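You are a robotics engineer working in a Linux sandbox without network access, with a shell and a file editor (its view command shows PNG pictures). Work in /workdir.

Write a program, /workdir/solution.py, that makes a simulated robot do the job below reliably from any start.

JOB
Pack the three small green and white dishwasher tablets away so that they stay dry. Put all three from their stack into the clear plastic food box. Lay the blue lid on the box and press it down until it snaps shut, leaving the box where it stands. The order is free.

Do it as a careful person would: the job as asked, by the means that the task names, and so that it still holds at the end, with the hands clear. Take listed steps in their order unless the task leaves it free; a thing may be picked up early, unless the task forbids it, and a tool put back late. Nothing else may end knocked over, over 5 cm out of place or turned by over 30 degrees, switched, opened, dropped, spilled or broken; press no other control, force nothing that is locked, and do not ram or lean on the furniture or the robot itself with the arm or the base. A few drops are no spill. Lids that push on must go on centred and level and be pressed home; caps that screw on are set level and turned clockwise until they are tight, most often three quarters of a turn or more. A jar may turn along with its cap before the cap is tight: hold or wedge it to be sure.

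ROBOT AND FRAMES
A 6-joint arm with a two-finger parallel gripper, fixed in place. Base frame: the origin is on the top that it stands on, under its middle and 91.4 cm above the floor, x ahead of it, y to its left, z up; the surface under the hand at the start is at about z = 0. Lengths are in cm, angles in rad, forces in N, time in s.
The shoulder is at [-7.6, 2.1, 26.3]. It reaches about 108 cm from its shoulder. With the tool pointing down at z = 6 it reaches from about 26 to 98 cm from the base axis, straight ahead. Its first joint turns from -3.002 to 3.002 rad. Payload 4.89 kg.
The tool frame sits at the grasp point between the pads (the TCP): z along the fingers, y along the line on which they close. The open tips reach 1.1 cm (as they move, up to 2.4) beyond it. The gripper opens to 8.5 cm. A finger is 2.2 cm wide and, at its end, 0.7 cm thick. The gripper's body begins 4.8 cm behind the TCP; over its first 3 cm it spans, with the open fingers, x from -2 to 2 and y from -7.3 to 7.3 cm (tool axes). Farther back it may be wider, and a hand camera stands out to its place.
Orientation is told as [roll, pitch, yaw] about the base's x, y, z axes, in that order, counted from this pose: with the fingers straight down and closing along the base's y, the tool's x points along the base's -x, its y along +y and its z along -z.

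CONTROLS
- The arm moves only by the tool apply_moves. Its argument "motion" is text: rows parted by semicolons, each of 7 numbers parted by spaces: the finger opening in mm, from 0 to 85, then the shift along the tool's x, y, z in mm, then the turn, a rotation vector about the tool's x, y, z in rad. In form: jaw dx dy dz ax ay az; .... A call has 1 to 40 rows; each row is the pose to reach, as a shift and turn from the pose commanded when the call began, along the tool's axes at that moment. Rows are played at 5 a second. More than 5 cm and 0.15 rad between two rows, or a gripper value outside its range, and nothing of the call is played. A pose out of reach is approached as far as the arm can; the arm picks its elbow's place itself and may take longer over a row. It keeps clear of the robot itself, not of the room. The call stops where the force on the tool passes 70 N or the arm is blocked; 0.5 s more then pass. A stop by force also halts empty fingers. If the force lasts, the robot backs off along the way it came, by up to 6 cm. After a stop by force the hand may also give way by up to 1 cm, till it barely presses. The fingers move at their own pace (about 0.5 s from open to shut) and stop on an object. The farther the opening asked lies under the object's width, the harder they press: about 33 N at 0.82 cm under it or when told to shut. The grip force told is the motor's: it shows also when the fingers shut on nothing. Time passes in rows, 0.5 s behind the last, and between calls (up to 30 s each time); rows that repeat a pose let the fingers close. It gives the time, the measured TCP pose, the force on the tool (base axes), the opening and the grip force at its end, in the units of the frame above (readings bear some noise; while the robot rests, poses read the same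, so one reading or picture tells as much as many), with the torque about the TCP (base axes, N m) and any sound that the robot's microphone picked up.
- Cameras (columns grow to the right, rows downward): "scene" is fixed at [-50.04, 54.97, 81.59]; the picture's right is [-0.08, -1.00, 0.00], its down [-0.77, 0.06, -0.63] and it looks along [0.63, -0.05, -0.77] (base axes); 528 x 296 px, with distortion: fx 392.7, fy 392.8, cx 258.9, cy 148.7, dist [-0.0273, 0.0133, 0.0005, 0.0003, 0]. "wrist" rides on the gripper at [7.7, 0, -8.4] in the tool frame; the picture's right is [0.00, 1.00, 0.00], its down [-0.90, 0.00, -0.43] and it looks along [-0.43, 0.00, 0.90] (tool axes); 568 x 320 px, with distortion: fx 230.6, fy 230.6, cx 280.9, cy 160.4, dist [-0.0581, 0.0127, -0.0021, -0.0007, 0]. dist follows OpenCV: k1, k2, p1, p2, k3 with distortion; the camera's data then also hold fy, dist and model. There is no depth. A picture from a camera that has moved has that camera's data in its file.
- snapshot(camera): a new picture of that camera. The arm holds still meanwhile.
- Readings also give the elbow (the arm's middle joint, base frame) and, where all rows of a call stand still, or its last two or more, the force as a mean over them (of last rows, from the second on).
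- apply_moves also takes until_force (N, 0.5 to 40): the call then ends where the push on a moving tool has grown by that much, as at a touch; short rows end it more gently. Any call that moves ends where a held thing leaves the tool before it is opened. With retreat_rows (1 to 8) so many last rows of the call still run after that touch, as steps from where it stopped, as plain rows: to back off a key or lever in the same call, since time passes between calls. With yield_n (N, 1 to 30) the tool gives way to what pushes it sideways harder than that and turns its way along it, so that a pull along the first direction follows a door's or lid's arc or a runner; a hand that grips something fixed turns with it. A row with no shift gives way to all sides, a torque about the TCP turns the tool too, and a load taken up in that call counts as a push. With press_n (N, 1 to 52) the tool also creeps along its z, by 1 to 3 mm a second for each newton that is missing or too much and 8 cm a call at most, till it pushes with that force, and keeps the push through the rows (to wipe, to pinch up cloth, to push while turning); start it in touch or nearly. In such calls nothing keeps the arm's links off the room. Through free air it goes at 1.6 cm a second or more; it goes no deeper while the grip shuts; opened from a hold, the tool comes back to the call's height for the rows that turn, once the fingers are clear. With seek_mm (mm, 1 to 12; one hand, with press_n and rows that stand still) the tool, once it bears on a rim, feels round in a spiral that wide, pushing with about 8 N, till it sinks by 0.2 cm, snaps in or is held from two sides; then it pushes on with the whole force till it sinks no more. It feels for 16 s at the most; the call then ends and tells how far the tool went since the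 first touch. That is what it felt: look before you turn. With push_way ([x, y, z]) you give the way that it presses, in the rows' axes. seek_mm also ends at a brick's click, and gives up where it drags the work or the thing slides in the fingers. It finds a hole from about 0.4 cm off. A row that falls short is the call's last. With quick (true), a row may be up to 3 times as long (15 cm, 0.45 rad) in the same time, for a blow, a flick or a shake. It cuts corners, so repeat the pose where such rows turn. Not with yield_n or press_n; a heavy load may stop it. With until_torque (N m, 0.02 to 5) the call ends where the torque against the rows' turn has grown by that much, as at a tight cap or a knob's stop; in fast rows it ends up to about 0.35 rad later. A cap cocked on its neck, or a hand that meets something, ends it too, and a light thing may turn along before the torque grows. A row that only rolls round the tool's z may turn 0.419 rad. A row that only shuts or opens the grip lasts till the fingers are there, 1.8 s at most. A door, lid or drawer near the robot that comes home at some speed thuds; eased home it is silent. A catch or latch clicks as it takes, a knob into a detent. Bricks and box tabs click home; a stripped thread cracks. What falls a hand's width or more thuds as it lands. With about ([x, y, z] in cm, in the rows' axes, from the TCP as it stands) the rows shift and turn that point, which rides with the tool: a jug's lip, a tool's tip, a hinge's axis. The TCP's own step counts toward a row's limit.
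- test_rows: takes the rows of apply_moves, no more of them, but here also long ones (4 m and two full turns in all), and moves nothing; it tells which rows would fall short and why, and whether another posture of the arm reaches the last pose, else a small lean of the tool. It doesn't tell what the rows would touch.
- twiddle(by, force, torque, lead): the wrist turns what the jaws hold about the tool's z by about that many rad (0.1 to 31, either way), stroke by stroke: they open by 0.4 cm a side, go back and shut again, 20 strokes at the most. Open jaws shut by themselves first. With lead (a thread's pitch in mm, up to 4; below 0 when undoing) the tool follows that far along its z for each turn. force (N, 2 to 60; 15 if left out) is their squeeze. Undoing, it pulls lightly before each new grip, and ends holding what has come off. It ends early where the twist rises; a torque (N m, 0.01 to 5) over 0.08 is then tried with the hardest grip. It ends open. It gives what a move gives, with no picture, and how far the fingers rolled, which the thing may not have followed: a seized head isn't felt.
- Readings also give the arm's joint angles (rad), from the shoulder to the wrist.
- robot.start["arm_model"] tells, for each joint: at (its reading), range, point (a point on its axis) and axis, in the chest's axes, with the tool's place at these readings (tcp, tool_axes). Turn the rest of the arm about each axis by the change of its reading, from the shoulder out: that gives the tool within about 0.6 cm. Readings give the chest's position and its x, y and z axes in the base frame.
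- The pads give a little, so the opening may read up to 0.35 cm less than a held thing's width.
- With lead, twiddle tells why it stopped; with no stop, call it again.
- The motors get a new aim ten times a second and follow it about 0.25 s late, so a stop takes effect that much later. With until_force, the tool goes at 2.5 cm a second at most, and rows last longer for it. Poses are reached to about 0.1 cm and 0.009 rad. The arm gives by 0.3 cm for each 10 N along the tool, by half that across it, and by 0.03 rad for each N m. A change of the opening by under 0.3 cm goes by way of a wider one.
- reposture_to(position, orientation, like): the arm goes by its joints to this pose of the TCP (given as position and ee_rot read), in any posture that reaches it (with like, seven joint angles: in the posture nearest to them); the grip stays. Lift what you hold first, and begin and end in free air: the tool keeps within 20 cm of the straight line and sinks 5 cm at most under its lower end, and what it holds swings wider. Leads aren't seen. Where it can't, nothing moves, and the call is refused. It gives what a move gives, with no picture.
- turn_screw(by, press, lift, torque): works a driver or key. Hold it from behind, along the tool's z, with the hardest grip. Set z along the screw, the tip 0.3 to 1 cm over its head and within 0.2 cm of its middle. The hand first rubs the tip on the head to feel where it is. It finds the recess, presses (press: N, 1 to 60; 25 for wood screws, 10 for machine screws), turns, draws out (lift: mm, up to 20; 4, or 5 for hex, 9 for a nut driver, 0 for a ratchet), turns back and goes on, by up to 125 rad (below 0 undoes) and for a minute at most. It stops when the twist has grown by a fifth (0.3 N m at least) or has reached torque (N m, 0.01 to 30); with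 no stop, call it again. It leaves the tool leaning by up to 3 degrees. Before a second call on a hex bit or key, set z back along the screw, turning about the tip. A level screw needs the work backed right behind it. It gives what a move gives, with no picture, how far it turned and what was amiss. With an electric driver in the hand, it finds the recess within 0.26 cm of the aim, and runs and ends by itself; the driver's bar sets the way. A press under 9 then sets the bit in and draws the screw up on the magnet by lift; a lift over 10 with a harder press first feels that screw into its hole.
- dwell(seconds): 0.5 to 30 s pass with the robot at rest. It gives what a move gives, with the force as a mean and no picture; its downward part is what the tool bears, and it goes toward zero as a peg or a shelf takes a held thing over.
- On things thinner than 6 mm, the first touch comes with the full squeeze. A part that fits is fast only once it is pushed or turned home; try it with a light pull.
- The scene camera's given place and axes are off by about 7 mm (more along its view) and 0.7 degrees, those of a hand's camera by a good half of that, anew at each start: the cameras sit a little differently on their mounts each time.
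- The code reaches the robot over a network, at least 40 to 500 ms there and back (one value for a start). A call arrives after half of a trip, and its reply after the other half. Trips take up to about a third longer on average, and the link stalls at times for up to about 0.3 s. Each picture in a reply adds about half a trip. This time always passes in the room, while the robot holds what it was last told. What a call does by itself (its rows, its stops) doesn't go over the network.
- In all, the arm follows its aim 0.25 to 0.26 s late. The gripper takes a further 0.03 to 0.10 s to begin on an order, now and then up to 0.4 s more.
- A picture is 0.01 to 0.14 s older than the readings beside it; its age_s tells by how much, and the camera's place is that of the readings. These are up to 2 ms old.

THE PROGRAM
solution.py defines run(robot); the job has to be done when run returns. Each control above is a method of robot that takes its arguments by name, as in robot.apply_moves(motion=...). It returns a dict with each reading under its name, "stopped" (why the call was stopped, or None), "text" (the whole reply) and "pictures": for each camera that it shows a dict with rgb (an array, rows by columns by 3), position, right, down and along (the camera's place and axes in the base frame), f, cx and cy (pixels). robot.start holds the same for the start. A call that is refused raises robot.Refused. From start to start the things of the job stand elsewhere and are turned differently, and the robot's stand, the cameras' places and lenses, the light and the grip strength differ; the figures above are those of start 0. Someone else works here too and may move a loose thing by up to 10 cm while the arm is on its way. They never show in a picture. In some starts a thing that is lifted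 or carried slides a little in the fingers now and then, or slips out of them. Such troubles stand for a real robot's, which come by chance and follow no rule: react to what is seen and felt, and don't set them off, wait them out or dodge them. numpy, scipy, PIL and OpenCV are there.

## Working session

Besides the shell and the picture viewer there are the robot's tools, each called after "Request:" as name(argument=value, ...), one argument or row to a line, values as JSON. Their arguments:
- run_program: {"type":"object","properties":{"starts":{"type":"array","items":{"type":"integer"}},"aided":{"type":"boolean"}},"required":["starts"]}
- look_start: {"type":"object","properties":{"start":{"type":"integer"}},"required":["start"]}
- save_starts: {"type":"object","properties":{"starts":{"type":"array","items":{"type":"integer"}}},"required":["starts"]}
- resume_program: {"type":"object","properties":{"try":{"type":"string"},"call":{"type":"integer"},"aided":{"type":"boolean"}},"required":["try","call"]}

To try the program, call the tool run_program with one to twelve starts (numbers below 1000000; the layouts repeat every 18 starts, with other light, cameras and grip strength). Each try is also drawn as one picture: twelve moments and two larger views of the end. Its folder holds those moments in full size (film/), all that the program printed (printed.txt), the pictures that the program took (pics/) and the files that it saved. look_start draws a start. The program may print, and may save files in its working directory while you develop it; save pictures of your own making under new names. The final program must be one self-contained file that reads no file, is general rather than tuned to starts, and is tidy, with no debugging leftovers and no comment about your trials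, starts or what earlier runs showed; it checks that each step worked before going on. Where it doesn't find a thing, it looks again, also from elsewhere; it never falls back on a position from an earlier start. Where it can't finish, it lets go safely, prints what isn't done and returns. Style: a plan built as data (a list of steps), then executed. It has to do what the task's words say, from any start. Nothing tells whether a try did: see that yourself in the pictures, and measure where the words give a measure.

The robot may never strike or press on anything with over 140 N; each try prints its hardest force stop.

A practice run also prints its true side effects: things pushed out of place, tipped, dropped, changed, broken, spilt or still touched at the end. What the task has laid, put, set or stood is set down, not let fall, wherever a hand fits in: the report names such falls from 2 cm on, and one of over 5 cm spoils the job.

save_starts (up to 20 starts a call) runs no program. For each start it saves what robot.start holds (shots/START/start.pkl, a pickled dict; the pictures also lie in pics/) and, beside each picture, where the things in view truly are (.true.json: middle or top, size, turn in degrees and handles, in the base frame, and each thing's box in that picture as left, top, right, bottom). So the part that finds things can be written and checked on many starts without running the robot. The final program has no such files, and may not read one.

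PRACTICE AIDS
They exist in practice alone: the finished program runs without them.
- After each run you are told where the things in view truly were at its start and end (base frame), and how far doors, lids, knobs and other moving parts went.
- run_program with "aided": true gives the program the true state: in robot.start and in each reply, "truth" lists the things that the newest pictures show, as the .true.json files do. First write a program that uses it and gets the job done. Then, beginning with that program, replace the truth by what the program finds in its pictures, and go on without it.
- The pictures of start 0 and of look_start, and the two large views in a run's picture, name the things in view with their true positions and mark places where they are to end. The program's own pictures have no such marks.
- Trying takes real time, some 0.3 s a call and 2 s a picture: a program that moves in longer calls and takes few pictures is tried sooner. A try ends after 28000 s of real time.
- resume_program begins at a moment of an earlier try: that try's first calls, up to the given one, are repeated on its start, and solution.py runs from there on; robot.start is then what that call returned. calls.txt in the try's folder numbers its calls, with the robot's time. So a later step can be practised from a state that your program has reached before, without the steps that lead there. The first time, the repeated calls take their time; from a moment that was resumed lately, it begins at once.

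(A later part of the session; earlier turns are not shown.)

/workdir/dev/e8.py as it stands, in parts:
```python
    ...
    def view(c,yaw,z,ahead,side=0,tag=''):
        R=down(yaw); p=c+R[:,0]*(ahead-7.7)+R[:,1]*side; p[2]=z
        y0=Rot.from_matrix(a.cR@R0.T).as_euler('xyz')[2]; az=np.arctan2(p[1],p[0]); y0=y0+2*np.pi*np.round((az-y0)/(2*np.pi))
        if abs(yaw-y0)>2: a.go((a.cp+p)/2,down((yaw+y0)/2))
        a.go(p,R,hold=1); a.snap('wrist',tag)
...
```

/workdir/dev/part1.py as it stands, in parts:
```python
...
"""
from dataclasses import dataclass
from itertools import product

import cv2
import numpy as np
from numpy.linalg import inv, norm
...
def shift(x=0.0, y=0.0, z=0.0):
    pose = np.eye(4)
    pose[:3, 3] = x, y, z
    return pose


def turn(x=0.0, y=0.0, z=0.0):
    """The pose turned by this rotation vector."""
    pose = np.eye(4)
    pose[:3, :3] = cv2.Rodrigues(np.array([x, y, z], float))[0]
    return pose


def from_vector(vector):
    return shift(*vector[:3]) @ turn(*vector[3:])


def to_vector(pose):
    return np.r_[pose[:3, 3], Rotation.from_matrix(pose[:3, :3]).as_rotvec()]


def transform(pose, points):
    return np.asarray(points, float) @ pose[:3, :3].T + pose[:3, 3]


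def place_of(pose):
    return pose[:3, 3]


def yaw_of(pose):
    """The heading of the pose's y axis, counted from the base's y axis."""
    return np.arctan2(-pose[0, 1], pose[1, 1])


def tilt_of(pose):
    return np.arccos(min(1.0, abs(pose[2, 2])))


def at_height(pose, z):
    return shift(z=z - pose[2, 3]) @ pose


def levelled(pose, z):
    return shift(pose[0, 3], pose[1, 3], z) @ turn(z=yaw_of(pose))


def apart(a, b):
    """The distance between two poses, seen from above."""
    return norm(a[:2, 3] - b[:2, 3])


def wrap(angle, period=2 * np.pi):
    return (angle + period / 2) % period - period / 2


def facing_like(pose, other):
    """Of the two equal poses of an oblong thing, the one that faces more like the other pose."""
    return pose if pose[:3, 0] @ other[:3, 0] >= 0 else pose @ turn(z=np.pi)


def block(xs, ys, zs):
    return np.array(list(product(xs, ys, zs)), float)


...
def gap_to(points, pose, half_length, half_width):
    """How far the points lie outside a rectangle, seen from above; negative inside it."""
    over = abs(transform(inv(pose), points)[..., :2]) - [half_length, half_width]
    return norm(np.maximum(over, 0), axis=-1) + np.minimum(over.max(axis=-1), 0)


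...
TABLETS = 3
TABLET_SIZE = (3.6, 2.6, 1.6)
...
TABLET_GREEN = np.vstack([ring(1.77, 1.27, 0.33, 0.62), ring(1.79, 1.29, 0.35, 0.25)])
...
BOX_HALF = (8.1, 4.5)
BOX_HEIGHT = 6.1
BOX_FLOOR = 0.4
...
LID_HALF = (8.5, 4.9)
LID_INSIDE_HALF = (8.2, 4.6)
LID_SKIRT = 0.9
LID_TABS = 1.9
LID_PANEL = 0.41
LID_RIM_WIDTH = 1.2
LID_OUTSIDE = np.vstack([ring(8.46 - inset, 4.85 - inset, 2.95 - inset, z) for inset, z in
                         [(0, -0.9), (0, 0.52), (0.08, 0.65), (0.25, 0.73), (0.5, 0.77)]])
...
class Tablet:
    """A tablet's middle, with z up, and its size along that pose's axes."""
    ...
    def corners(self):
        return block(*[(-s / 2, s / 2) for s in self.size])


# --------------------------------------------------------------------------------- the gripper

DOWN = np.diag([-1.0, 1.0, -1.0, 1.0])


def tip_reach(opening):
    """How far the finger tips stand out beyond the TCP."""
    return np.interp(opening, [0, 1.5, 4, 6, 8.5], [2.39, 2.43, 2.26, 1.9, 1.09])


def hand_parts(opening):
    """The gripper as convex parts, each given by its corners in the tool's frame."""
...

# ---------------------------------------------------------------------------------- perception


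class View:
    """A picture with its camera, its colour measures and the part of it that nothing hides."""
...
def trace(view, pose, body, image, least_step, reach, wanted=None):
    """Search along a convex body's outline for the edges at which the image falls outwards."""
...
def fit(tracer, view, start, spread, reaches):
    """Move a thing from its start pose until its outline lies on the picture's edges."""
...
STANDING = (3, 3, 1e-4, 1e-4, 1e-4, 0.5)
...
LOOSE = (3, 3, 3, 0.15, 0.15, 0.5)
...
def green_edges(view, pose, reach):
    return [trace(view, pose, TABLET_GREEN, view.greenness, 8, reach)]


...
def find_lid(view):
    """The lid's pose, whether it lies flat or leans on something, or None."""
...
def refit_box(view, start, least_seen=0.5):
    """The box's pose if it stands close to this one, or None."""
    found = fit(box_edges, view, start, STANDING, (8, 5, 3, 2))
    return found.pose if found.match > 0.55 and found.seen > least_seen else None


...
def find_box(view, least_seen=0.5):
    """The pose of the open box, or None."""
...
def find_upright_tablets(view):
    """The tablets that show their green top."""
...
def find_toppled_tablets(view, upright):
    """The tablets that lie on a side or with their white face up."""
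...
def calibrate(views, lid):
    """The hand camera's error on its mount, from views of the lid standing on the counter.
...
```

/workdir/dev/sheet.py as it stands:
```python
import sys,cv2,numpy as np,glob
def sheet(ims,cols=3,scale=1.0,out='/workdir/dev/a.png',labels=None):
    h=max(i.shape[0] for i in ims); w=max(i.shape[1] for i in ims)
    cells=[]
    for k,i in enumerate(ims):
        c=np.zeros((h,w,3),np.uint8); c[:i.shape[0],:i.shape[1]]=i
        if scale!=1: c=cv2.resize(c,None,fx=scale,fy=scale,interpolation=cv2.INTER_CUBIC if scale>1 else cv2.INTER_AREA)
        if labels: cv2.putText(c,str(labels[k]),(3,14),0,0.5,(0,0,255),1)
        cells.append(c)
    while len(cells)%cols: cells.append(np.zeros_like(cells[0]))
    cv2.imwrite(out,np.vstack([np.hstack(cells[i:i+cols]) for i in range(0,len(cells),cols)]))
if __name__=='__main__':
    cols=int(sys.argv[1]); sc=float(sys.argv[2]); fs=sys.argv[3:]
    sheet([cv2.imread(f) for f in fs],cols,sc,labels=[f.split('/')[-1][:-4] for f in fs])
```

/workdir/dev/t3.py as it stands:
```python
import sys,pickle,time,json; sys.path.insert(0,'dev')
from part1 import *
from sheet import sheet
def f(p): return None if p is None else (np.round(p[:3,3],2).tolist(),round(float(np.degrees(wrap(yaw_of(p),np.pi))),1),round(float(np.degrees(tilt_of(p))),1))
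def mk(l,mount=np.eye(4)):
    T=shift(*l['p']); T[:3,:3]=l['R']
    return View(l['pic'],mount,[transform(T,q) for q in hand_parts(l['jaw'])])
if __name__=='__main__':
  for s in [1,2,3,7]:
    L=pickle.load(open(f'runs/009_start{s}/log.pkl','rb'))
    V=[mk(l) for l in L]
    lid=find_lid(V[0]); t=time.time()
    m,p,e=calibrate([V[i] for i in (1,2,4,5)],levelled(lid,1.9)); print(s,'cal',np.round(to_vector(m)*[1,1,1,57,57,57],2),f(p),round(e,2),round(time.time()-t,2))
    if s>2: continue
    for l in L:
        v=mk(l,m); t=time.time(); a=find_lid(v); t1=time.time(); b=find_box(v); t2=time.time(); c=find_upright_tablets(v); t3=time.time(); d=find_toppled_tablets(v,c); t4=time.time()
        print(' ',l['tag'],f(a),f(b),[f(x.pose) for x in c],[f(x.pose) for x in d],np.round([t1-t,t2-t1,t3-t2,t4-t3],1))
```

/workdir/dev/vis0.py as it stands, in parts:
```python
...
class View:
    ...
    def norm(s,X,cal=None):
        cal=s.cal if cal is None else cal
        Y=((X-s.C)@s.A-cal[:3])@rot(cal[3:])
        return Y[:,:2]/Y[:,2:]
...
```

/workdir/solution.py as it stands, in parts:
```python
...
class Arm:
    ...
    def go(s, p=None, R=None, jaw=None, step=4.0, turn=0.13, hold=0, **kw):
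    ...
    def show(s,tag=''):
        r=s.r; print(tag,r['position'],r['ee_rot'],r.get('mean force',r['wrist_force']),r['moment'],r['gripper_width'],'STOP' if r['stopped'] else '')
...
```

```bash
cd /workdir && python3 - <<'EOF'
import re
s=open('dev/part1.py').read()
s=s.replace('''from dataclasses import dataclass
from itertools import product
''','''from dataclasses import dataclass
from functools import partial
from itertools import chain, combinations, product
from typing import Callable
''')
s=s.replace('''    return [trace(view, pose, TABLET_GREEN, view.greenness, 8, reach)]
''','''    """The brighter surroundings bleed into the green, so its edges are taken a little further out."""
    edges = trace(view, pose, TABLET_GREEN, view.greenness, 8, reach)
    edges.pixels += 0.33 * edges.normals
    return [edges]
''')
s=s.replace('''DOWN = np.diag([-1.0, 1.0, -1.0, 1.0])
''','''DOWN = np.diag([-1.0, 1.0, -1.0, 1.0])
CAMERA_OFFSET = 7.7
CAMERA_BODY = block((3, 10), (-3, 3), (-11, -6.5))
''')
s=s.replace('''

# ---------------------------------------------------------------------------------- perception
''','''

def room(points, obstacles):
    """The least distance from the points to upright blocks: (pose, half length, half width, top)."""
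    return min((np.maximum(gap_to(points, pose, length, width), points[:, 2] - top).min()
                for pose, length, width, top in obstacles), default=np.inf)


def hand_points(opening):
    """Points all over the gripper and its camera, in the tool's frame."""
    pairs = [pair for part in hand_parts(opening) + [CAMERA_BODY] for pair in combinations(part, 2)]
    return np.vstack([np.linspace(a, b, 6) for a, b in pairs])


# ---------------------------------------------------------------------------------- perception
''')
open('dev/part1.py','w').write(s)
EOF
cat > dev/part2.py <<'EOF'


# ------------------------------------------------------------------------------------- the arm


class Trouble(Exception):
    """Something is not as it should be. The step in hand may be tried again."""


@dataclass
class Load:
    """What the fingers hold: its pose in the tool's frame, and the tool's pose when it took it."""
    name: str
    pose: np.ndarray
    taken_at: np.ndarray


class Arm:
    """Moves the tool from pose to pose and keeps track of where it is aimed and what it holds."""

    WRIST_RANGE = 2.8
    WRIST_OFFSET = 7.5
    REACH_BY_HEIGHT = ([5, 14, 22, 36], [92.4, 91.6, 90.0, 85.2])
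    TRAVEL_HEIGHT = 11.5

    def __init__(self, robot):
        self.robot = robot
        self.reading = robot.start
        self.axis = np.add(robot.start["chest position"], robot.start["arm_model"]["point"][0])[:2]
        self.aim = self.pose
        self.opening = min(self.width, 8.5)
        self.load = None
        self.sounds = ""

    @property
    def pose(self):
        pose = shift(*self.reading["position"])
        pose[:3, :3] = Rotation.from_euler("xyz", self.reading["ee_rot"]).as_matrix()
        return pose @ DOWN

    @property
    def width(self):
        return self.reading["gripper_width"]

    def outward(self, pose):
        """The frame on the counter under the pose whose x axis points away from the arm's axis."""
        x, y = pose[:2, 3] - self.axis
        return shift(*pose[:2, 3]) @ turn(z=np.arctan2(y, x))

    def distance(self, pose):
        return norm(pose[:2, 3] - self.axis)

    def bearing(self, pose):
        """The first joint's angle with the tool at this pose."""
        return yaw_of(self.outward(pose)) - np.arcsin(self.WRIST_OFFSET / max(self.distance(pose), 10))

    def heading(self, pose):
        """The tool's yaw, counted in such a way that the wrist never has to pass its stop."""
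        return self.bearing(pose) + wrap(yaw_of(pose) - self.bearing(pose))

    def overreach(self, pose):
        return max(0.0, self.distance(pose) - np.interp(pose[2, 3], *self.REACH_BY_HEIGHT))

    def within_reach(self, pose):
        return shift(*-self.overreach(pose) * self.outward(pose)[:3, 0]) @ pose

    def awkwardness(self, pose):
        """Large if the arm can hardly take this pose, otherwise a small measure of the way to it."""
        strain = max(0.0, abs(self.heading(pose) - self.bearing(pose)) - self.WRIST_RANGE)
        way = abs(self.heading(pose) - self.heading(self.aim)) + 0.05 * apart(pose, self.aim)
        return 100 * (strain > 0) + 10 * self.overreach(pose) + 0.1 * way

    def is_near(self, pose, distance, angle):
        off = to_vector(inv(self.aim) @ pose)
        return norm(off[:3]) < distance and norm(off[3:]) < angle

    def path(self, start, goal, step, twist):
        """Poses along the straight line to the goal, at most a step and a twist apart."""
        ends = [np.r_[place_of(pose), self.heading(pose), to_vector(turn(z=-yaw_of(pose)) @ pose @ DOWN)[3:]]
                for pose in (start, goal)]
        change = ends[1] - ends[0]
        count = int(np.ceil(max(norm(change[:3]) / step, (abs(change[3]) + norm(change[4:])) / twist, 1)))
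        return [shift(*v[:3]) @ turn(z=v[3]) @ turn(*v[4:]) @ DOWN for v in np.linspace(*ends, count + 1)[1:]]

    def play(self, poses, openings, until_force=None):
        """Runs the rows in one call and tells whether a touch ended it."""
        rows = [np.r_[10 * opening, to_vector(inv(self.aim) @ pose) * [10, 10, 10, 1, 1, 1]]
                for pose, opening in zip(poses, openings)]
        motion = "; ".join(" ".join(f"{value:.5f}" for value in row) for row in rows)
        guard = {"until_force": until_force} if until_force else {}
        self.reading = self.robot.apply_moves(motion=motion, **guard)
        self.aim, self.opening = poses[-1], openings[-1]
        self.sounds += f" {self.reading.get('heard') or ''}"
        stopped = self.reading["stopped"]
        if stopped or not self.is_near(self.pose, 0.35, 0.03):
            self.aim = self.pose
        if self.load and (self.width < self.opening + 0.3 or "left the tool" in (stopped or "")):
            name, self.load = self.load.name, None
            raise Trouble(f"the {name} is no longer in the fingers")
        if stopped and not until_force:
            raise Trouble(f"the arm was {stopped}")
        return bool(stopped)

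    def move(self, *goals, step=4.0, twist=0.13, until_force=None):
        """Goes through the goals in straight lines and tells whether a touch ended the move."""
        poses = [self.aim]
        for goal in goals:
            poses += self.path(poses[-1], goal, step, twist)
        poses = poses[1:] + poses[-1:] * (until_force is None)
        most = 40 if until_force else 22
        for first in range(0, len(poses), most):
            part = poses[first:first + most]
            if self.play(part, [self.opening] * len(part), until_force):
                return True
        return False

    def travel(self, goal):
        """Goes to the goal over the top of the things on the counter."""
        height = max(self.aim[2, 3], goal[2, 3], self.TRAVEL_HEIGHT)
        if self.is_near(goal, 1.5, 0.2):
            self.move(goal)
        else:
            self.move(*[self.within_reach(at_height(pose, height)) for pose in (self.aim, goal)], goal)

    def settle(self, tolerance=0.06):
        """Takes up the play in the joints, so that the tool is where it is aimed."""
        goal = self.aim
        for _ in range(3):
            if self.is_near(self.pose, tolerance, 0.006):
                break
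            self.aim = goal @ from_vector(0.7 * to_vector(inv(goal) @ self.pose))
            self.play([goal], [self.opening])

    def set_opening(self, opening):
        if opening != self.opening:
            self.play([self.aim] * 3, [opening] * 3)

    def grasp(self, name, thing, width, opening):
        """Closes the fingers on a thing of this pose and width."""
        self.play([self.aim] * 4, [opening] * 4)
        if abs(self.width - width) > 0.35:
            found = self.width
            self.set_opening(found + 1.0)
            raise Trouble(f"the fingers closed to {found:.1f} cm, not on the {name}")
        self.load = Load(name, inv(self.pose) @ thing, self.pose)

    def release(self):
        """Eases the squeeze and opens just enough to let go."""
        self.load = None
        openings = np.arange(self.width + 0.5, self.opening + 0.3, -0.4)[::-1].tolist()
        openings += openings[-1:] * 2
        self.play([self.aim] * len(openings), openings)


# ------------------------------------------------------------------------------------- the job

TIP_OVER_FOOT = 0.5
SLOT_RANGE = 4.3
SLOT_LEAN = 0.2
HOVER_HEIGHT = 10.2
LID_GRIP = shift(y=LID_RIM_WIDTH / 2 - LID_HALF[1], z=tip_reach(LID_RIM_WIDTH) + LID_PANEL + 0.02)
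LID_OPENING = 2.6
LID_ASIDE = shift(y=9.0, z=BOX_HEIGHT + LID_TABS + 2.0)


@dataclass
class Hook:
    """One move of hooking the lid on: a point of the lid goes to a place by the box's rim."""
    point: tuple
    place: tuple
    pitch: float
    roll: float
    step: float = 0.1
    force: float = 1.2

    def lid_pose(self, box):
        return (box @ shift(z=BOX_HEIGHT) @ shift(*self.place) @ turn(x=self.roll) @ turn(y=self.pitch)
                @ inv(shift(*self.point)))


SKIRT_END = (LID_INSIDE_HALF[0], 0, -LID_SKIRT)
SKIRT_SIDE = (0, -LID_INSIDE_HALF[1], -LID_SKIRT)
OVER_THE_END = Hook(SKIRT_END, (8.7, -0.55, 1.8), 0.12, 0.13)
HOOK_ON = [
    Hook(SKIRT_END, (8.7, -0.55, 0.1), 0.12, 0.13, step=0.12),
    Hook(SKIRT_END, (8.0, -0.55, 0.1), 0.12, 0.13, step=0.15, force=3),
    Hook(SKIRT_END, (7.8, -0.55, 0.1), 0.0, 0.13),
    Hook(SKIRT_SIDE, (-0.35, -4.4, -0.5), 0.0, 0.13, step=0.15, force=3),
    Hook(SKIRT_SIDE, (-0.35, -4.2, -0.5), 0.0, 0.0),
]
SEAT = Hook(SKIRT_SIDE, (-0.35, -4.25, -1.3), 0.0, 0.0, step=0.06)


def both_ways(pose):
    return [pose, pose @ turn(z=np.pi)]


def is_seated(lid):
    return abs(lid[2, 3] - BOX_HEIGHT) < 0.4 and tilt_of(lid) < 0.06


class Job:
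    """The steps of the job, with what is known about where the things are."""

    def __init__(self, robot):
        self.robot = robot
        self.arm = Arm(robot)
        self.mount = np.eye(4)
        self.lid = self.box = self.tablet = None
        self.loose = []
        self.packed = []

    # Looking

    def look(self):
        """A picture from the hand, in which the hand and its load are hidden."""
        picture = self.robot.snapshot(camera="wrist")["pictures"]["wrist"]
        hand, load = self.arm.pose, self.arm.load
        hidden = [transform(hand, part) for part in hand_parts(self.arm.width)]
        if load and load.name == "lid":
            self.measure_held_lid(View(picture, self.mount, hidden))
            hidden.append(transform(hand @ load.pose, LID_OUTSIDE))
        elif load:
            hidden.append(transform(hand @ load.pose, 1.3 * Tablet(load.pose).corners))
        return View(picture, self.mount, hidden)

    def measure_held_lid(self, view):
        hand, load = self.arm.pose, self.arm.load
        found = fit(lid_edges, view, hand @ load.pose, LOOSE, (24, 14, 8, 5, 3, 2, 2))
        if found.match < 0.7 or tilt_of(inv(hand) @ found.pose) > 0.45:
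            self.put_back()
            raise Trouble("the lid sits badly in the fingers")
        load.pose = inv(hand) @ found.pose

    def viewpoints(self, frame, height, ahead):
        """The two poses that have the frame's x axis across the picture, the handier one first."""
        poses = [self.arm.within_reach(side @ DOWN @ shift(x=ahead - CAMERA_OFFSET))
                 for side in both_ways(levelled(frame, height) @ turn(z=np.pi / 2))]
        return sorted(poses, key=self.arm.awkwardness)

    def overview(self, toward, swing=0.0):
        """A pose that shows the whole stretch of counter from the arm's foot out past this place."""
        frame = shift(*self.arm.axis) @ turn(z=yaw_of(self.arm.outward(toward)) + swing) @ shift(x=64)
        return self.viewpoints(frame, height=33, ahead=10)[0]

    def lookouts(self, last):
        """Poses from which to search: round the place last known, then where the room's camera points."""
        if last is not None:
            yield from self.viewpoints(self.arm.outward(last), height=22, ahead=9)
        scene = View(self.robot.snapshot(camera="scene")["pictures"]["scene"])
        leads = [self.box, self.lid, find_lid(scene), *[t.pose for t in find_upright_tablets(scene)], self.arm.aim]
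        lead = next(pose for pose in leads if pose is not None)
        for swing in (0, 0.3, -0.3, 0.6, -0.6, 0.9, -0.9):
            yield self.overview(lead, swing)

    def locate(self, name, last, find, close_view):
        """Finds a thing, and returns once it has been seen from the close view that belongs to it."""
        first = [] if last is None else [close_view(last)]
        for viewpoint in chain(first, self.lookouts(last)):
            for _ in range(4):
                self.arm.travel(self.arm.within_reach(viewpoint))
                found = find(self.look())
                if found is None:
                    break
                viewpoint = close_view(found)
                if self.arm.is_near(self.arm.within_reach(viewpoint), 1.5, 0.2):
                    return found
        raise Trouble(f"the {name} was not found")

    def see_lid(self, view):
        lid = find_lid(view)
        if lid is not None and abs(lid[2, 3] - LID_TABS) < 0.5 and tilt_of(lid) < 0.06:
            lid = fit(lid_edges, view, levelled(lid, LID_TABS), STANDING, (5, 3, 2)).pose
        if lid is not None:
            self.lid = lid
        return lid

    def see_box(self, view):
        box = None if self.box is None else refit_box(view, self.box)
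        if box is None:
            box = find_box(view)
        if box is not None:
            self.box = box if self.box is None else facing_like(box, self.box)
            return self.box
        return None

    def is_in_box(self, tablet):
        return gap_to(place_of(tablet.pose), self.box, *BOX_HALF) < -1.2

    def see_tablet(self, view):
        """The pose of the tablet to take next: the top one of those nearest to the last one seen."""
        self.see_box(view)
        upright = find_upright_tablets(view)
        self.loose = [tablet for tablet in upright if not self.is_in_box(tablet)]
        if not self.loose:
            self.loose = [tablet for tablet in find_toppled_tablets(view, upright)
                          if not self.is_in_box(tablet) and apart(tablet.pose, self.box) < 35]
        if not self.loose:
            return None
        near = self.box if self.tablet is None else self.tablet.pose
        self.tablet = min(self.loose, key=lambda tablet: apart(tablet.pose, near) - 3 * tablet.foot)
        return self.tablet.pose

    def box_view(self, box):
        return self.viewpoints(box, height=12.5, ahead=3.2)[0]

    def check_box(self):
        """Looks into the box and notes the tablets in it, in the box's frame."""
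        def see_contents(view):
            box = self.see_box(view)
            if box is not None:
                seen[:] = find_upright_tablets(view)
            return box
        seen = []
        self.locate("box", self.box, see_contents, self.box_view)
        inside = [Tablet(inv(self.box) @ tablet.pose, tablet.size) for tablet in seen if self.is_in_box(tablet)]
        if len(inside) >= len(self.packed):
            self.packed = inside
        outside = [tablet for tablet in seen if not self.is_in_box(tablet)]
        if self.tablet is None and outside:
            self.tablet = min(outside, key=lambda tablet: apart(tablet.pose, self.box))

    def line_up_camera(self):
        """Measures how the hand's camera sits on its mount, by viewing the lid from two sides."""
        def high_view(lid):
            return self.viewpoints(self.arm.outward(lid) @ shift(x=-7), height=22, ahead=8)[0]
        lid = self.locate("lid", self.lid, self.see_lid, high_view)
        views = [self.look()]
        near, far = self.viewpoints(self.arm.outward(lid), height=self.arm.TRAVEL_HEIGHT, ahead=5)
        for pose in (near, far):
            self.arm.travel(pose)
            views.append(self.look())
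        self.arm.travel(high_view(lid))
        views.append(self.look())
        mount, lid, misfit = calibrate(views, levelled(lid, LID_TABS))
        if misfit > 0.7:
            raise Trouble("the pictures of the lid do not agree")
        self.mount, self.lid = mount, lid

    # The tablets

    def tablet_grip(self):
        """The grip on the chosen tablet that keeps best clear of its neighbours, and its width."""
        tablet = self.tablet
        obstacles = [(self.box, *BOX_HALF, BOX_HEIGHT), (self.lid, *LID_HALF, self.lid[2, 3] + 0.8)]
        obstacles += [(other.pose, other.size[0] / 2, other.size[1] / 2, other.foot + other.size[2])
                      for other in self.loose if other is not tablet]
        options = []
        for quarter, lean in product(range(4), (0, 0.25, -0.25, 0.5, -0.5)):
            width = tablet.size[1 - quarter % 2]
            tips = at_height(tablet.pose, tablet.foot + TIP_OVER_FOOT + 1.1 * abs(np.sin(lean)))
            grip = tips @ turn(z=quarter * np.pi / 2) @ DOWN @ turn(y=lean) @ shift(z=-tip_reach(width))
            gap = room(transform(grip, hand_points(width + 1.6)), obstacles)
            cost = 10 * max(0.0, 0.6 - gap) + 2 * (quarter % 2) + 4 * abs(lean) + self.arm.awkwardness(grip)
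            options.append((cost, grip, width))
        return min(options, key=lambda option: option[0])[1:]

    @staticmethod
    def backed_off(grip, height):
        """The pose on the grip's line of approach at this height."""
        return grip @ shift(z=(height - grip[2, 3]) / grip[2, 2])

    def pick_up_tablet(self):
        def hover(_):
            return self.backed_off(self.tablet_grip()[0], HOVER_HEIGHT)
        self.arm.travel(at_height(self.arm.aim, max(self.arm.aim[2, 3], HOVER_HEIGHT)))
        self.arm.set_opening(TABLET_SIZE[1] + 1.6)
        self.locate("next tablet", self.tablet and self.tablet.pose, self.see_tablet, hover)
        self.tablet.rest_on_pile()
        grip, width = self.tablet_grip()
        self.arm.set_opening(width + 1.6)
        self.arm.move(self.backed_off(grip, HOVER_HEIGHT))
        self.arm.settle(0.12)
        if self.arm.move(grip, step=0.4, until_force=3):
            self.arm.move(self.backed_off(grip, HOVER_HEIGHT), step=2)
            raise Trouble("the hand met something on its way to the tablet")
        self.arm.settle(0.15)
        self.arm.grasp("tablet", self.tablet.pose, width, opening=width - 0.75)
        self.arm.move(self.backed_off(grip, self.arm.TRAVEL_HEIGHT), step=2)

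    def free_slot(self):
        """The place along the box that leaves the fingers most room; the ends are filled first."""
        half = self.arm.width / 2 + 1.0
        outline = np.vstack([np.linspace((x, -1.8, 0), (x, 1.8, 0), 7) for x in np.linspace(-half, half, 9)])
        obstacles = [(tablet.pose, tablet.size[0] / 2, tablet.size[1] / 2, BOX_HEIGHT) for tablet in self.packed]
        farthest = SLOT_RANGE - max(0.0, self.arm.width - TABLET_SIZE[1]) / 2
        return max(np.linspace(-farthest, farthest, 41),
                   key=lambda x: min(room(outline + [x, 0, 0], obstacles), 1.5) + 0.01 * abs(x))

    def put_in_box(self):
        """Sets the tablet down. At the ends the hand leans inwards, to keep its knuckles off the rim."""
        self.check_box()
        slot = self.free_slot()
        frame = self.box @ shift(x=slot, z=BOX_FLOOR + TIP_OVER_FOOT) @ turn(y=-SLOT_LEAN * slot / SLOT_RANGE)
        down = min((side @ DOWN @ shift(z=-tip_reach(self.arm.width))
                    for side in both_ways(frame @ turn(z=np.pi / 2))), key=self.arm.awkwardness)
        above = self.backed_off(down, self.arm.TRAVEL_HEIGHT)
        self.arm.travel(above)
        self.arm.settle(0.12)
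        touched = (self.arm.move(down @ shift(z=-1.3), step=0.4, until_force=3)
                   or self.arm.move(down @ shift(z=0.5), step=0.08, until_force=1.5))
        if not touched or self.arm.pose[2, 3] > down[2, 3] + TABLET_SIZE[2] + 1.0:
            self.arm.move(above, step=2)
            raise Trouble("the tablet did not come down on the floor of the box")
        tablet = Tablet(inv(self.box) @ self.arm.pose @ self.arm.load.pose, self.tablet.size)
        self.arm.release()
        self.packed.append(tablet)
        self.arm.move(self.backed_off(self.arm.aim, self.arm.TRAVEL_HEIGHT), step=1.5)

    def pack_tablet(self, count):
        if not self.arm.load:
            self.check_box()
            if len(self.packed) >= count:
                return
            self.pick_up_tablet()
        self.put_in_box()

    # The lid

    def lid_place(self, box, held, origin):
        """The box's frame for hooking on, chosen so that the lid comes from the side where it lay."""
        def cost(frame):
            return self.arm.awkwardness(frame @ LID_ASIDE @ inv(held)) + 0.3 * apart(frame @ LID_ASIDE, origin)
        frame = min(both_ways(box), key=cost)
        return frame, cost(frame)

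    def lid_grip(self, lid):
        """The lid's frame, turned so that the best side to pinch lies at -y, and the tool's pose there."""
        options = []
        for frame, hand in product(both_ways(lid), both_ways(LID_GRIP)):
            grip = frame @ hand @ DOWN
            gap = room(transform(grip, hand_points(LID_OPENING)), [(self.box, *BOX_HALF, BOX_HEIGHT - 0.3)])
            cost = (20 * max(0.0, 0.6 - gap) + self.arm.awkwardness(grip)
                    + self.lid_place(self.box, inv(hand @ DOWN), lid)[1])
            options.append((cost, frame, grip))
        return min(options, key=lambda option: option[0])[1:]

    def pick_up_lid(self):
        def hover(lid):
            top = transform(lid, LID_OUTSIDE)[:, 2].max()
            return self.backed_off(self.lid_grip(lid)[1], max(HOVER_HEIGHT, top + 5))
        self.arm.travel(at_height(self.arm.aim, max(self.arm.aim[2, 3], HOVER_HEIGHT)))
        self.arm.set_opening(LID_OPENING)
        lid = self.locate("lid", self.lid, self.see_lid, hover)
        frame, grip = self.lid_grip(lid)
        above = hover(lid)
        self.arm.move(above)
        if self.arm.move(grip @ shift(z=-0.3), step=0.4, until_force=3):
            self.arm.move(above, step=2)
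            raise Trouble("the hand met something on its way to the lid")
        self.arm.settle()
        self.arm.move(grip)
        self.arm.settle()
        self.arm.grasp("lid", frame, LID_RIM_WIDTH, opening=0.0)
        self.lift_lid()

    def lift_lid(self):
        rise = max(2.5, LID_ASIDE[2, 3] - (self.arm.aim @ self.arm.load.pose)[2, 3])
        self.arm.move(shift(z=rise) @ self.arm.aim, step=1)

    def hook_lid_on(self):
        load = self.arm.load

        def aside(box):
            return self.lid_place(box, load.pose, load.taken_at)[0] @ LID_ASIDE @ inv(load.pose)

        def follow(hook):
            goal = hook.lid_pose(box) @ inv(load.pose)
            touched = self.arm.move(goal, step=hook.step, twist=0.011, until_force=hook.force)
            return touched, self.arm.pose[2, 3] - goal[2, 3]
        box = self.lid_place(self.locate("box", self.box, self.see_box, aside), load.pose, load.taken_at)[0]
        start = OVER_THE_END.lid_pose(box) @ inv(load.pose)
        self.arm.move(shift(z=0.8) @ start, start, step=2, twist=0.08)
        self.arm.settle()
        hooked = all(follow(hook)[1] < 0.6 for hook in HOOK_ON) and follow(SEAT)[0]
        if hooked:
            self.look()
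        if not (hooked and is_seated(self.arm.pose @ load.pose)):
            self.lift_lid()
            raise Trouble("the lid did not come down over the box's rim")
        self.lid = self.arm.pose @ load.pose
        self.arm.release()
        self.arm.move(shift(z=5) @ self.arm.aim, step=1.5)

    def lay_lid(self):
        if not self.arm.load:
            self.pick_up_lid()
        self.arm.sounds = ""
        self.hook_lid_on()

    def check_lid(self):
        """Finds the lid from right over its middle and tells whether it sits on the box."""
        def over(lid):
            return self.viewpoints(lid, height=15, ahead=6)[0]
        return is_seated(self.locate("lid", self.lid, self.see_lid, over))

    def press_lid(self):
        if self.arm.load or not self.check_lid():
            self.lay_lid()
            raise Trouble("the lid had to be laid on again")
        self.arm.set_opening(0.0)
        for along, force in ((0, 20), (0, 35), (5, 30), (-5, 30)):
            tips = levelled(self.lid, BOX_HEIGHT + LID_PANEL) @ shift(x=along)
            touch = min((side @ DOWN @ shift(z=-tip_reach(0)) for side in both_ways(tips @ turn(z=np.pi / 2))),
                        key=self.arm.awkwardness)
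            self.arm.move(shift(z=1.5) @ touch, shift(z=0.6) @ touch, step=2)
            self.arm.move(shift(z=-1.8) @ touch, step=0.07, until_force=force)
            self.arm.move(shift(z=1.5) @ touch, step=1)
            if "snap" in self.arm.sounds:
                break
        if "snap" not in self.arm.sounds:
            raise Trouble("no snap was heard")
        if not self.check_lid():
            raise Trouble("the lid does not sit level on the box")

    # Ending

    def put_back(self):
        """Sets the load down where it was taken from."""
        place = self.arm.load.taken_at
        self.arm.travel(self.backed_off(place, max(self.arm.aim[2, 3], self.arm.TRAVEL_HEIGHT)))
        if not self.arm.move(shift(z=1) @ place, step=0.4, until_force=2):
            self.arm.move(shift(z=-0.3) @ place, step=0.1, until_force=1.5)
        self.arm.release()
        self.arm.move(self.backed_off(self.arm.aim, self.arm.aim[2, 3] + 6), step=1.5)

    def withdraw(self):
        if self.arm.load:
            self.put_back()
        self.arm.move(self.arm.within_reach(at_height(self.arm.aim, max(self.arm.aim[2, 3], 25))))


# ------------------------------------------------------------------------------------ the plan


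@dataclass
class Step:
    goal: str
    act: Callable
    tries: int


def make_plan(job):
    return [
        Step("find the lid and line up the hand's camera on it", job.line_up_camera, 4),
        *[Step(f"put tablet {count} of {TABLETS} into the box", partial(job.pack_tablet, count), 6)
          for count in range(1, TABLETS + 1)],
        Step("lay the lid on the box", job.lay_lid, 8),
        Step("press the lid until it snaps shut", job.press_lid, 4),
    ]


def carry_out(step, robot):
    for _ in range(step.tries):
        try:
            step.act()
        except (Trouble, robot.Refused) as trouble:
            print(f"While trying to {step.goal}: {trouble}.")
        else:
            return True
    return False


def run(robot):
    job = Job(robot)
    plan = make_plan(job)
    while plan and carry_out(plan[0], robot):
        plan.pop(0)
    last = Step("let go and move the hand clear", job.withdraw, 3)
    if not carry_out(last, robot):
        plan.append(last)
    print("Not done: " + "; ".join(step.goal for step in plan) if plan else "The tablets are packed and the lid is shut.")
EOF
python3 - <<'EOF'
s=open('/workdir/dev/part1.py').read()
s=s.replace('''        return block(*[(-s / 2, s / 2) for s in self.size])
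''','''        return block(*[(-s / 2, s / 2) for s in self.size])

    def rest_on_pile(self):
        """Evens out the measured height if the tablet lies on the counter or on other tablets."""
        layer = max(0, round(self.foot / TABLET_SIZE[2])) * TABLET_SIZE[2]
        if self.foot < 0 or abs(self.foot - layer) < 0.55:
            self.pose = at_height(self.pose, layer + self.size[2] / 2)
''')
open('/workdir/dev/part1.py','w').write(s)
EOF
cat > dev/debug.py <<'EOF'


# ---- development only
import pickle, sys
_LOG = []
def _f(p): return None if p is None else '(%.2f %.2f %.2f y%.1f t%.1f)' % (*p[:3, 3], np.degrees(wrap(yaw_of(p), np.pi)), np.degrees(tilt_of(p)))
def _tr(r): return ' | '.join('%s %s %s t%s' % (t['name'][:4], t['centre'], t.get('yaw'), t.get('tilt')) for t in r.get('truth') or [] if 'centre' in t and t['name'] in ('lid', 'food box', 'dishwasher tablet') and t.get('yaw') is not None)
_out = []
def _p(*a): _out.append(' '.join(str(x) for x in a))
class _Robot:
    def __init__(s, robot): s.r = robot; s.start = robot.start; s.Refused = robot.Refused; s.n = 0; s.pics = 0
    def apply_moves(s, **k):
        r = s.r.apply_moves(**k); s.n += 1; s.last = r
        fr = sys._getframe(1); names = []
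        while fr and len(names) < 5: names.append(fr.f_code.co_name); fr = fr.f_back
        extra = [x for x in r if 'reach' in x or x == 'heard']
        _p(s.n, 't%.0f' % r['t'], '<'.join(names[1:4]), k['motion'].count(';') + 1, 'rows', k.get('until_force', ''), r['position'], r['ee_rot'], r['wrist_force'], r['gripper_width'], r['gripper_force'], (r['stopped'] or '')[:60], [(x, r[x]) for x in extra] or '')
        return r
    def snapshot(s, **k):
        r = s.r.snapshot(**k); s.n += 1
        job = _JOB[0]
        _LOG.append(dict(n=s.n, cam=k['camera'], pic=r['pictures'][k['camera']], pose=job.arm.pose, jaw=job.arm.width, mount=job.mount, truth=r.get('truth'), load=job.arm.load and (job.arm.load.name, job.arm.load.pose.copy())))
        _p(s.n, 'PIC', len(_LOG) - 1, k['camera'], _tr(r))
        return r
_JOB = []
def _wrap(name, show):
    inner = getattr(Job, name)
    def outer(self, *a):
        r = inner(self, *a); _p('    ', name, show(self, r)); return r
    setattr(Job, name, outer)
_wrap('see_lid', lambda j, r: _f(r))
_wrap('see_box', lambda j, r: _f(r))
_wrap('see_tablet', lambda j, r: [_f(t.pose) + str(t.size) for t in j.loose])
_wrap('check_box', lambda j, r: [_f(t.pose) for t in j.packed])
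_wrap('free_slot', lambda j, r: r)
_wrap('measure_held_lid', lambda j, r: (np.round(to_vector(DOWN @ j.arm.load.pose), 3).tolist(), _f(j.arm.pose @ j.arm.load.pose)))
_wrap('line_up_camera', lambda j, r: np.round(to_vector(j.mount) * [1, 1, 1, 57, 57, 57], 2))
_init = Job.__init__
def _new_init(self, robot): _init(self, robot); _JOB[:] = [self]
Job.__init__ = _new_init
_run = run
_print = print
def print(*a): _p('!!', *a); _print(*a)
def run(robot):
    _LOG.clear(); _out.clear()
    try: _run(_Robot(robot))
    finally:
        pickle.dump(_LOG, open('log.pkl', 'wb')); open('trace.txt', 'w').write('\n'.join(_out) + '\n')
EOF
cat > dev/build.sh <<'EOF'
#!/bin/sh
cd /workdir
if [ "$1" = final ]; then cat dev/part1.py dev/part2.py > solution.py; else cat dev/part1.py dev/part2.py dev/debug.py $1 > solution.py; fi
python3 -c "import ast;ast.parse(open('solution.py').read())" && python3 -m pyflakes solution.py 2>/dev/null; wc -l solution.py
EOF
chmod +x dev/build.sh; dev/build.sh; python3 dev/t4.py | grep -v '\[\]'
```

```text
1121 solution.py
1 0 [4.0, 45.0, 4.0] -90.0 46.6 [([4.0, 44.63, 3.36], 88.9, 0.0)]
1 5 [4.0, 45.0, 4.0] -90.0 42.4 [([3.82, 45.05, 3.96], -89.0, 0.0)]
1 6 [4.0, 45.0, 4.0] -90.0 33.1 [([3.99, 44.99, 3.82], 89.8, 0.0)]
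1 7 [4.0, 45.0, 4.0] -90.0 23.8 [([4.03, 44.92, 3.78], 89.8, 0.0)]
1 8 [4.0, 45.0, 4.0] -90.0 22.8 [([3.89, 45.04, 4.06], 89.7, 0.0)]
1 9 [4.0, 45.0, 4.0] -90.0 29.1 [([3.96, 44.97, 4.07], 89.6, 0.0)]
1 10 [4.0, 45.0, 4.0] -90.0 19.3 [([3.91, 44.94, 4.04], 89.9, 0.0)]
2 0 [31.1, 32.5, 4.0] -135.0 46.6 [([31.01, 32.44, 3.57], 43.9, 0.0)]
2 8 [31.1, 32.5, 4.0] -135.0 34.2 [([31.2, 32.65, 3.94], 43.8, 0.0)]
2 9 [31.1, 32.5, 4.0] -135.0 25.3 [([31.16, 32.52, 4.19], 44.9, 0.0)]
2 10 [31.1, 32.5, 4.0] -135.0 15.2 [([31.2, 32.57, 4.02], 44.8, 0.0)]
3 0 [4.0, 40.0, 4.0] -90.0 46.0 [([4.09, 39.7, 3.46], 88.4, 0.0)]
3 8 [4.0, 40.0, 4.0] -90.0 31.4 [([3.96, 40.31, 4.2], 89.9, 0.0)]
3 9 [4.0, 40.0, 4.0] -90.0 24.7 [([4.01, 39.94, 4.12], -89.6, 0.0)]
3 10 [4.0, 40.0, 4.0] -90.0 14.6 [([3.98, 39.94, 4.06], -89.9, 0.0)]
7 0 [4.0, 40.0, 4.0] -90.0 46.8 [([3.97, 39.48, 3.27], 88.7, 0.0)]
7 8 [4.0, 40.0, 4.0] -90.0 24.8 [([3.91, 39.75, 3.82], 88.6, 0.0)]
7 9 [4.0, 40.0, 4.0] -90.0 25.0 [([3.91, 39.95, 4.02], 89.8, 0.0)]
7 10 [4.0, 40.0, 4.0] -90.0 14.6 [([3.95, 39.89, 4.01], 89.8, 0.0)]
```

Request:
run_program(
  starts=[0],
  aided=true,
)

```text
start 0: the program ran to its end; ended at 227 s after 124 calls; force stops 0; side effects: none; picture: runs/011_start0/film.png
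truly, at the start (base frame, cm): dishwasher tablet middle [4.0, 40.0, 4.0], turned -90.0 degrees; food box top [1.1, 57.0, 0.4], turned -61.0 degrees; dishwasher tablet middle [4.0, 40.0, 2.4], turned -90.0 degrees; dishwasher tablet middle [4.0, 40.0, 0.8], turned -90.0 degrees; food box middle [1.1, 57.0, 3.0], turned -61.0 degrees; lid middle [4.0, 83.0, 1.8], turned -90.0 degrees; cereal bowl middle [25.0, 81.0, 3.4], turned -90.0 degrees; dinner plate middle [29.5, 58.5, 1.3], turned -90.0 degrees
truly, at the end (base frame, cm): food box middle [1.5, 57.6, 3.0], turned -60.0 degrees; lid middle [1.5, 57.6, 5.9], turned -60.0 degrees; dinner plate middle [29.5, 58.5, 1.3], turned -90.0 degrees; dishwasher program dial middle [-7.2, 64.8, -13.7], turned to 0.0 degrees (shut 0.0, open 240.0); cereal bowl middle [25.0, 81.0, 3.4], turned -90.0 degrees; dishwasher power button middle [-6.3, 70.8, -14.3], slid to -0.0 (shut 0.0, open 0.2); teacup middle [31.5, 38.5, 3.1], turned 160.0 degrees; dish brush middle [19.5, 27.0, 2.0], turned -87.0 degrees
truly, parts that move: dishwasher power button slides from 0 (shut) to 2 (open) mm: -0 at the start, -0 to -0 on the way, -0 at the end; dishwasher program dial turns from 0 (shut) to 240 (open) degrees: 0 at the start, 0 to 0 on the way, 0 at the end; kitchen scale tare button slides from 0 (shut) to 2 (open) mm: -0 at the start, -0 to -0 on the way, -0 at the end; end drawer slides from 0 (shut) to 420 (open) mm: 0 at the start, 0 to 0 on the way, 0 at the end; kettle lid turns from 0 (shut) to 82 (open) degrees: -0 at the start, -0 to -0 on the way, -0 at the end; kettle switch turns from 0 (shut) to 14 (open) degrees: 0 at the start, 0 to 0 on the way, 0 at the end; top drawer slides from 0 (shut) to 420 (open)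 mm: 0 at the start, 0 to 0 on the way, 0 at the end
While trying to put tablet 1 of 3 into the box: the arm was stopped in row 3: the arm was blocked (forearm on something outside); the commanded pose is now the measured one.
The tablets are packed and the lid is shut.
```

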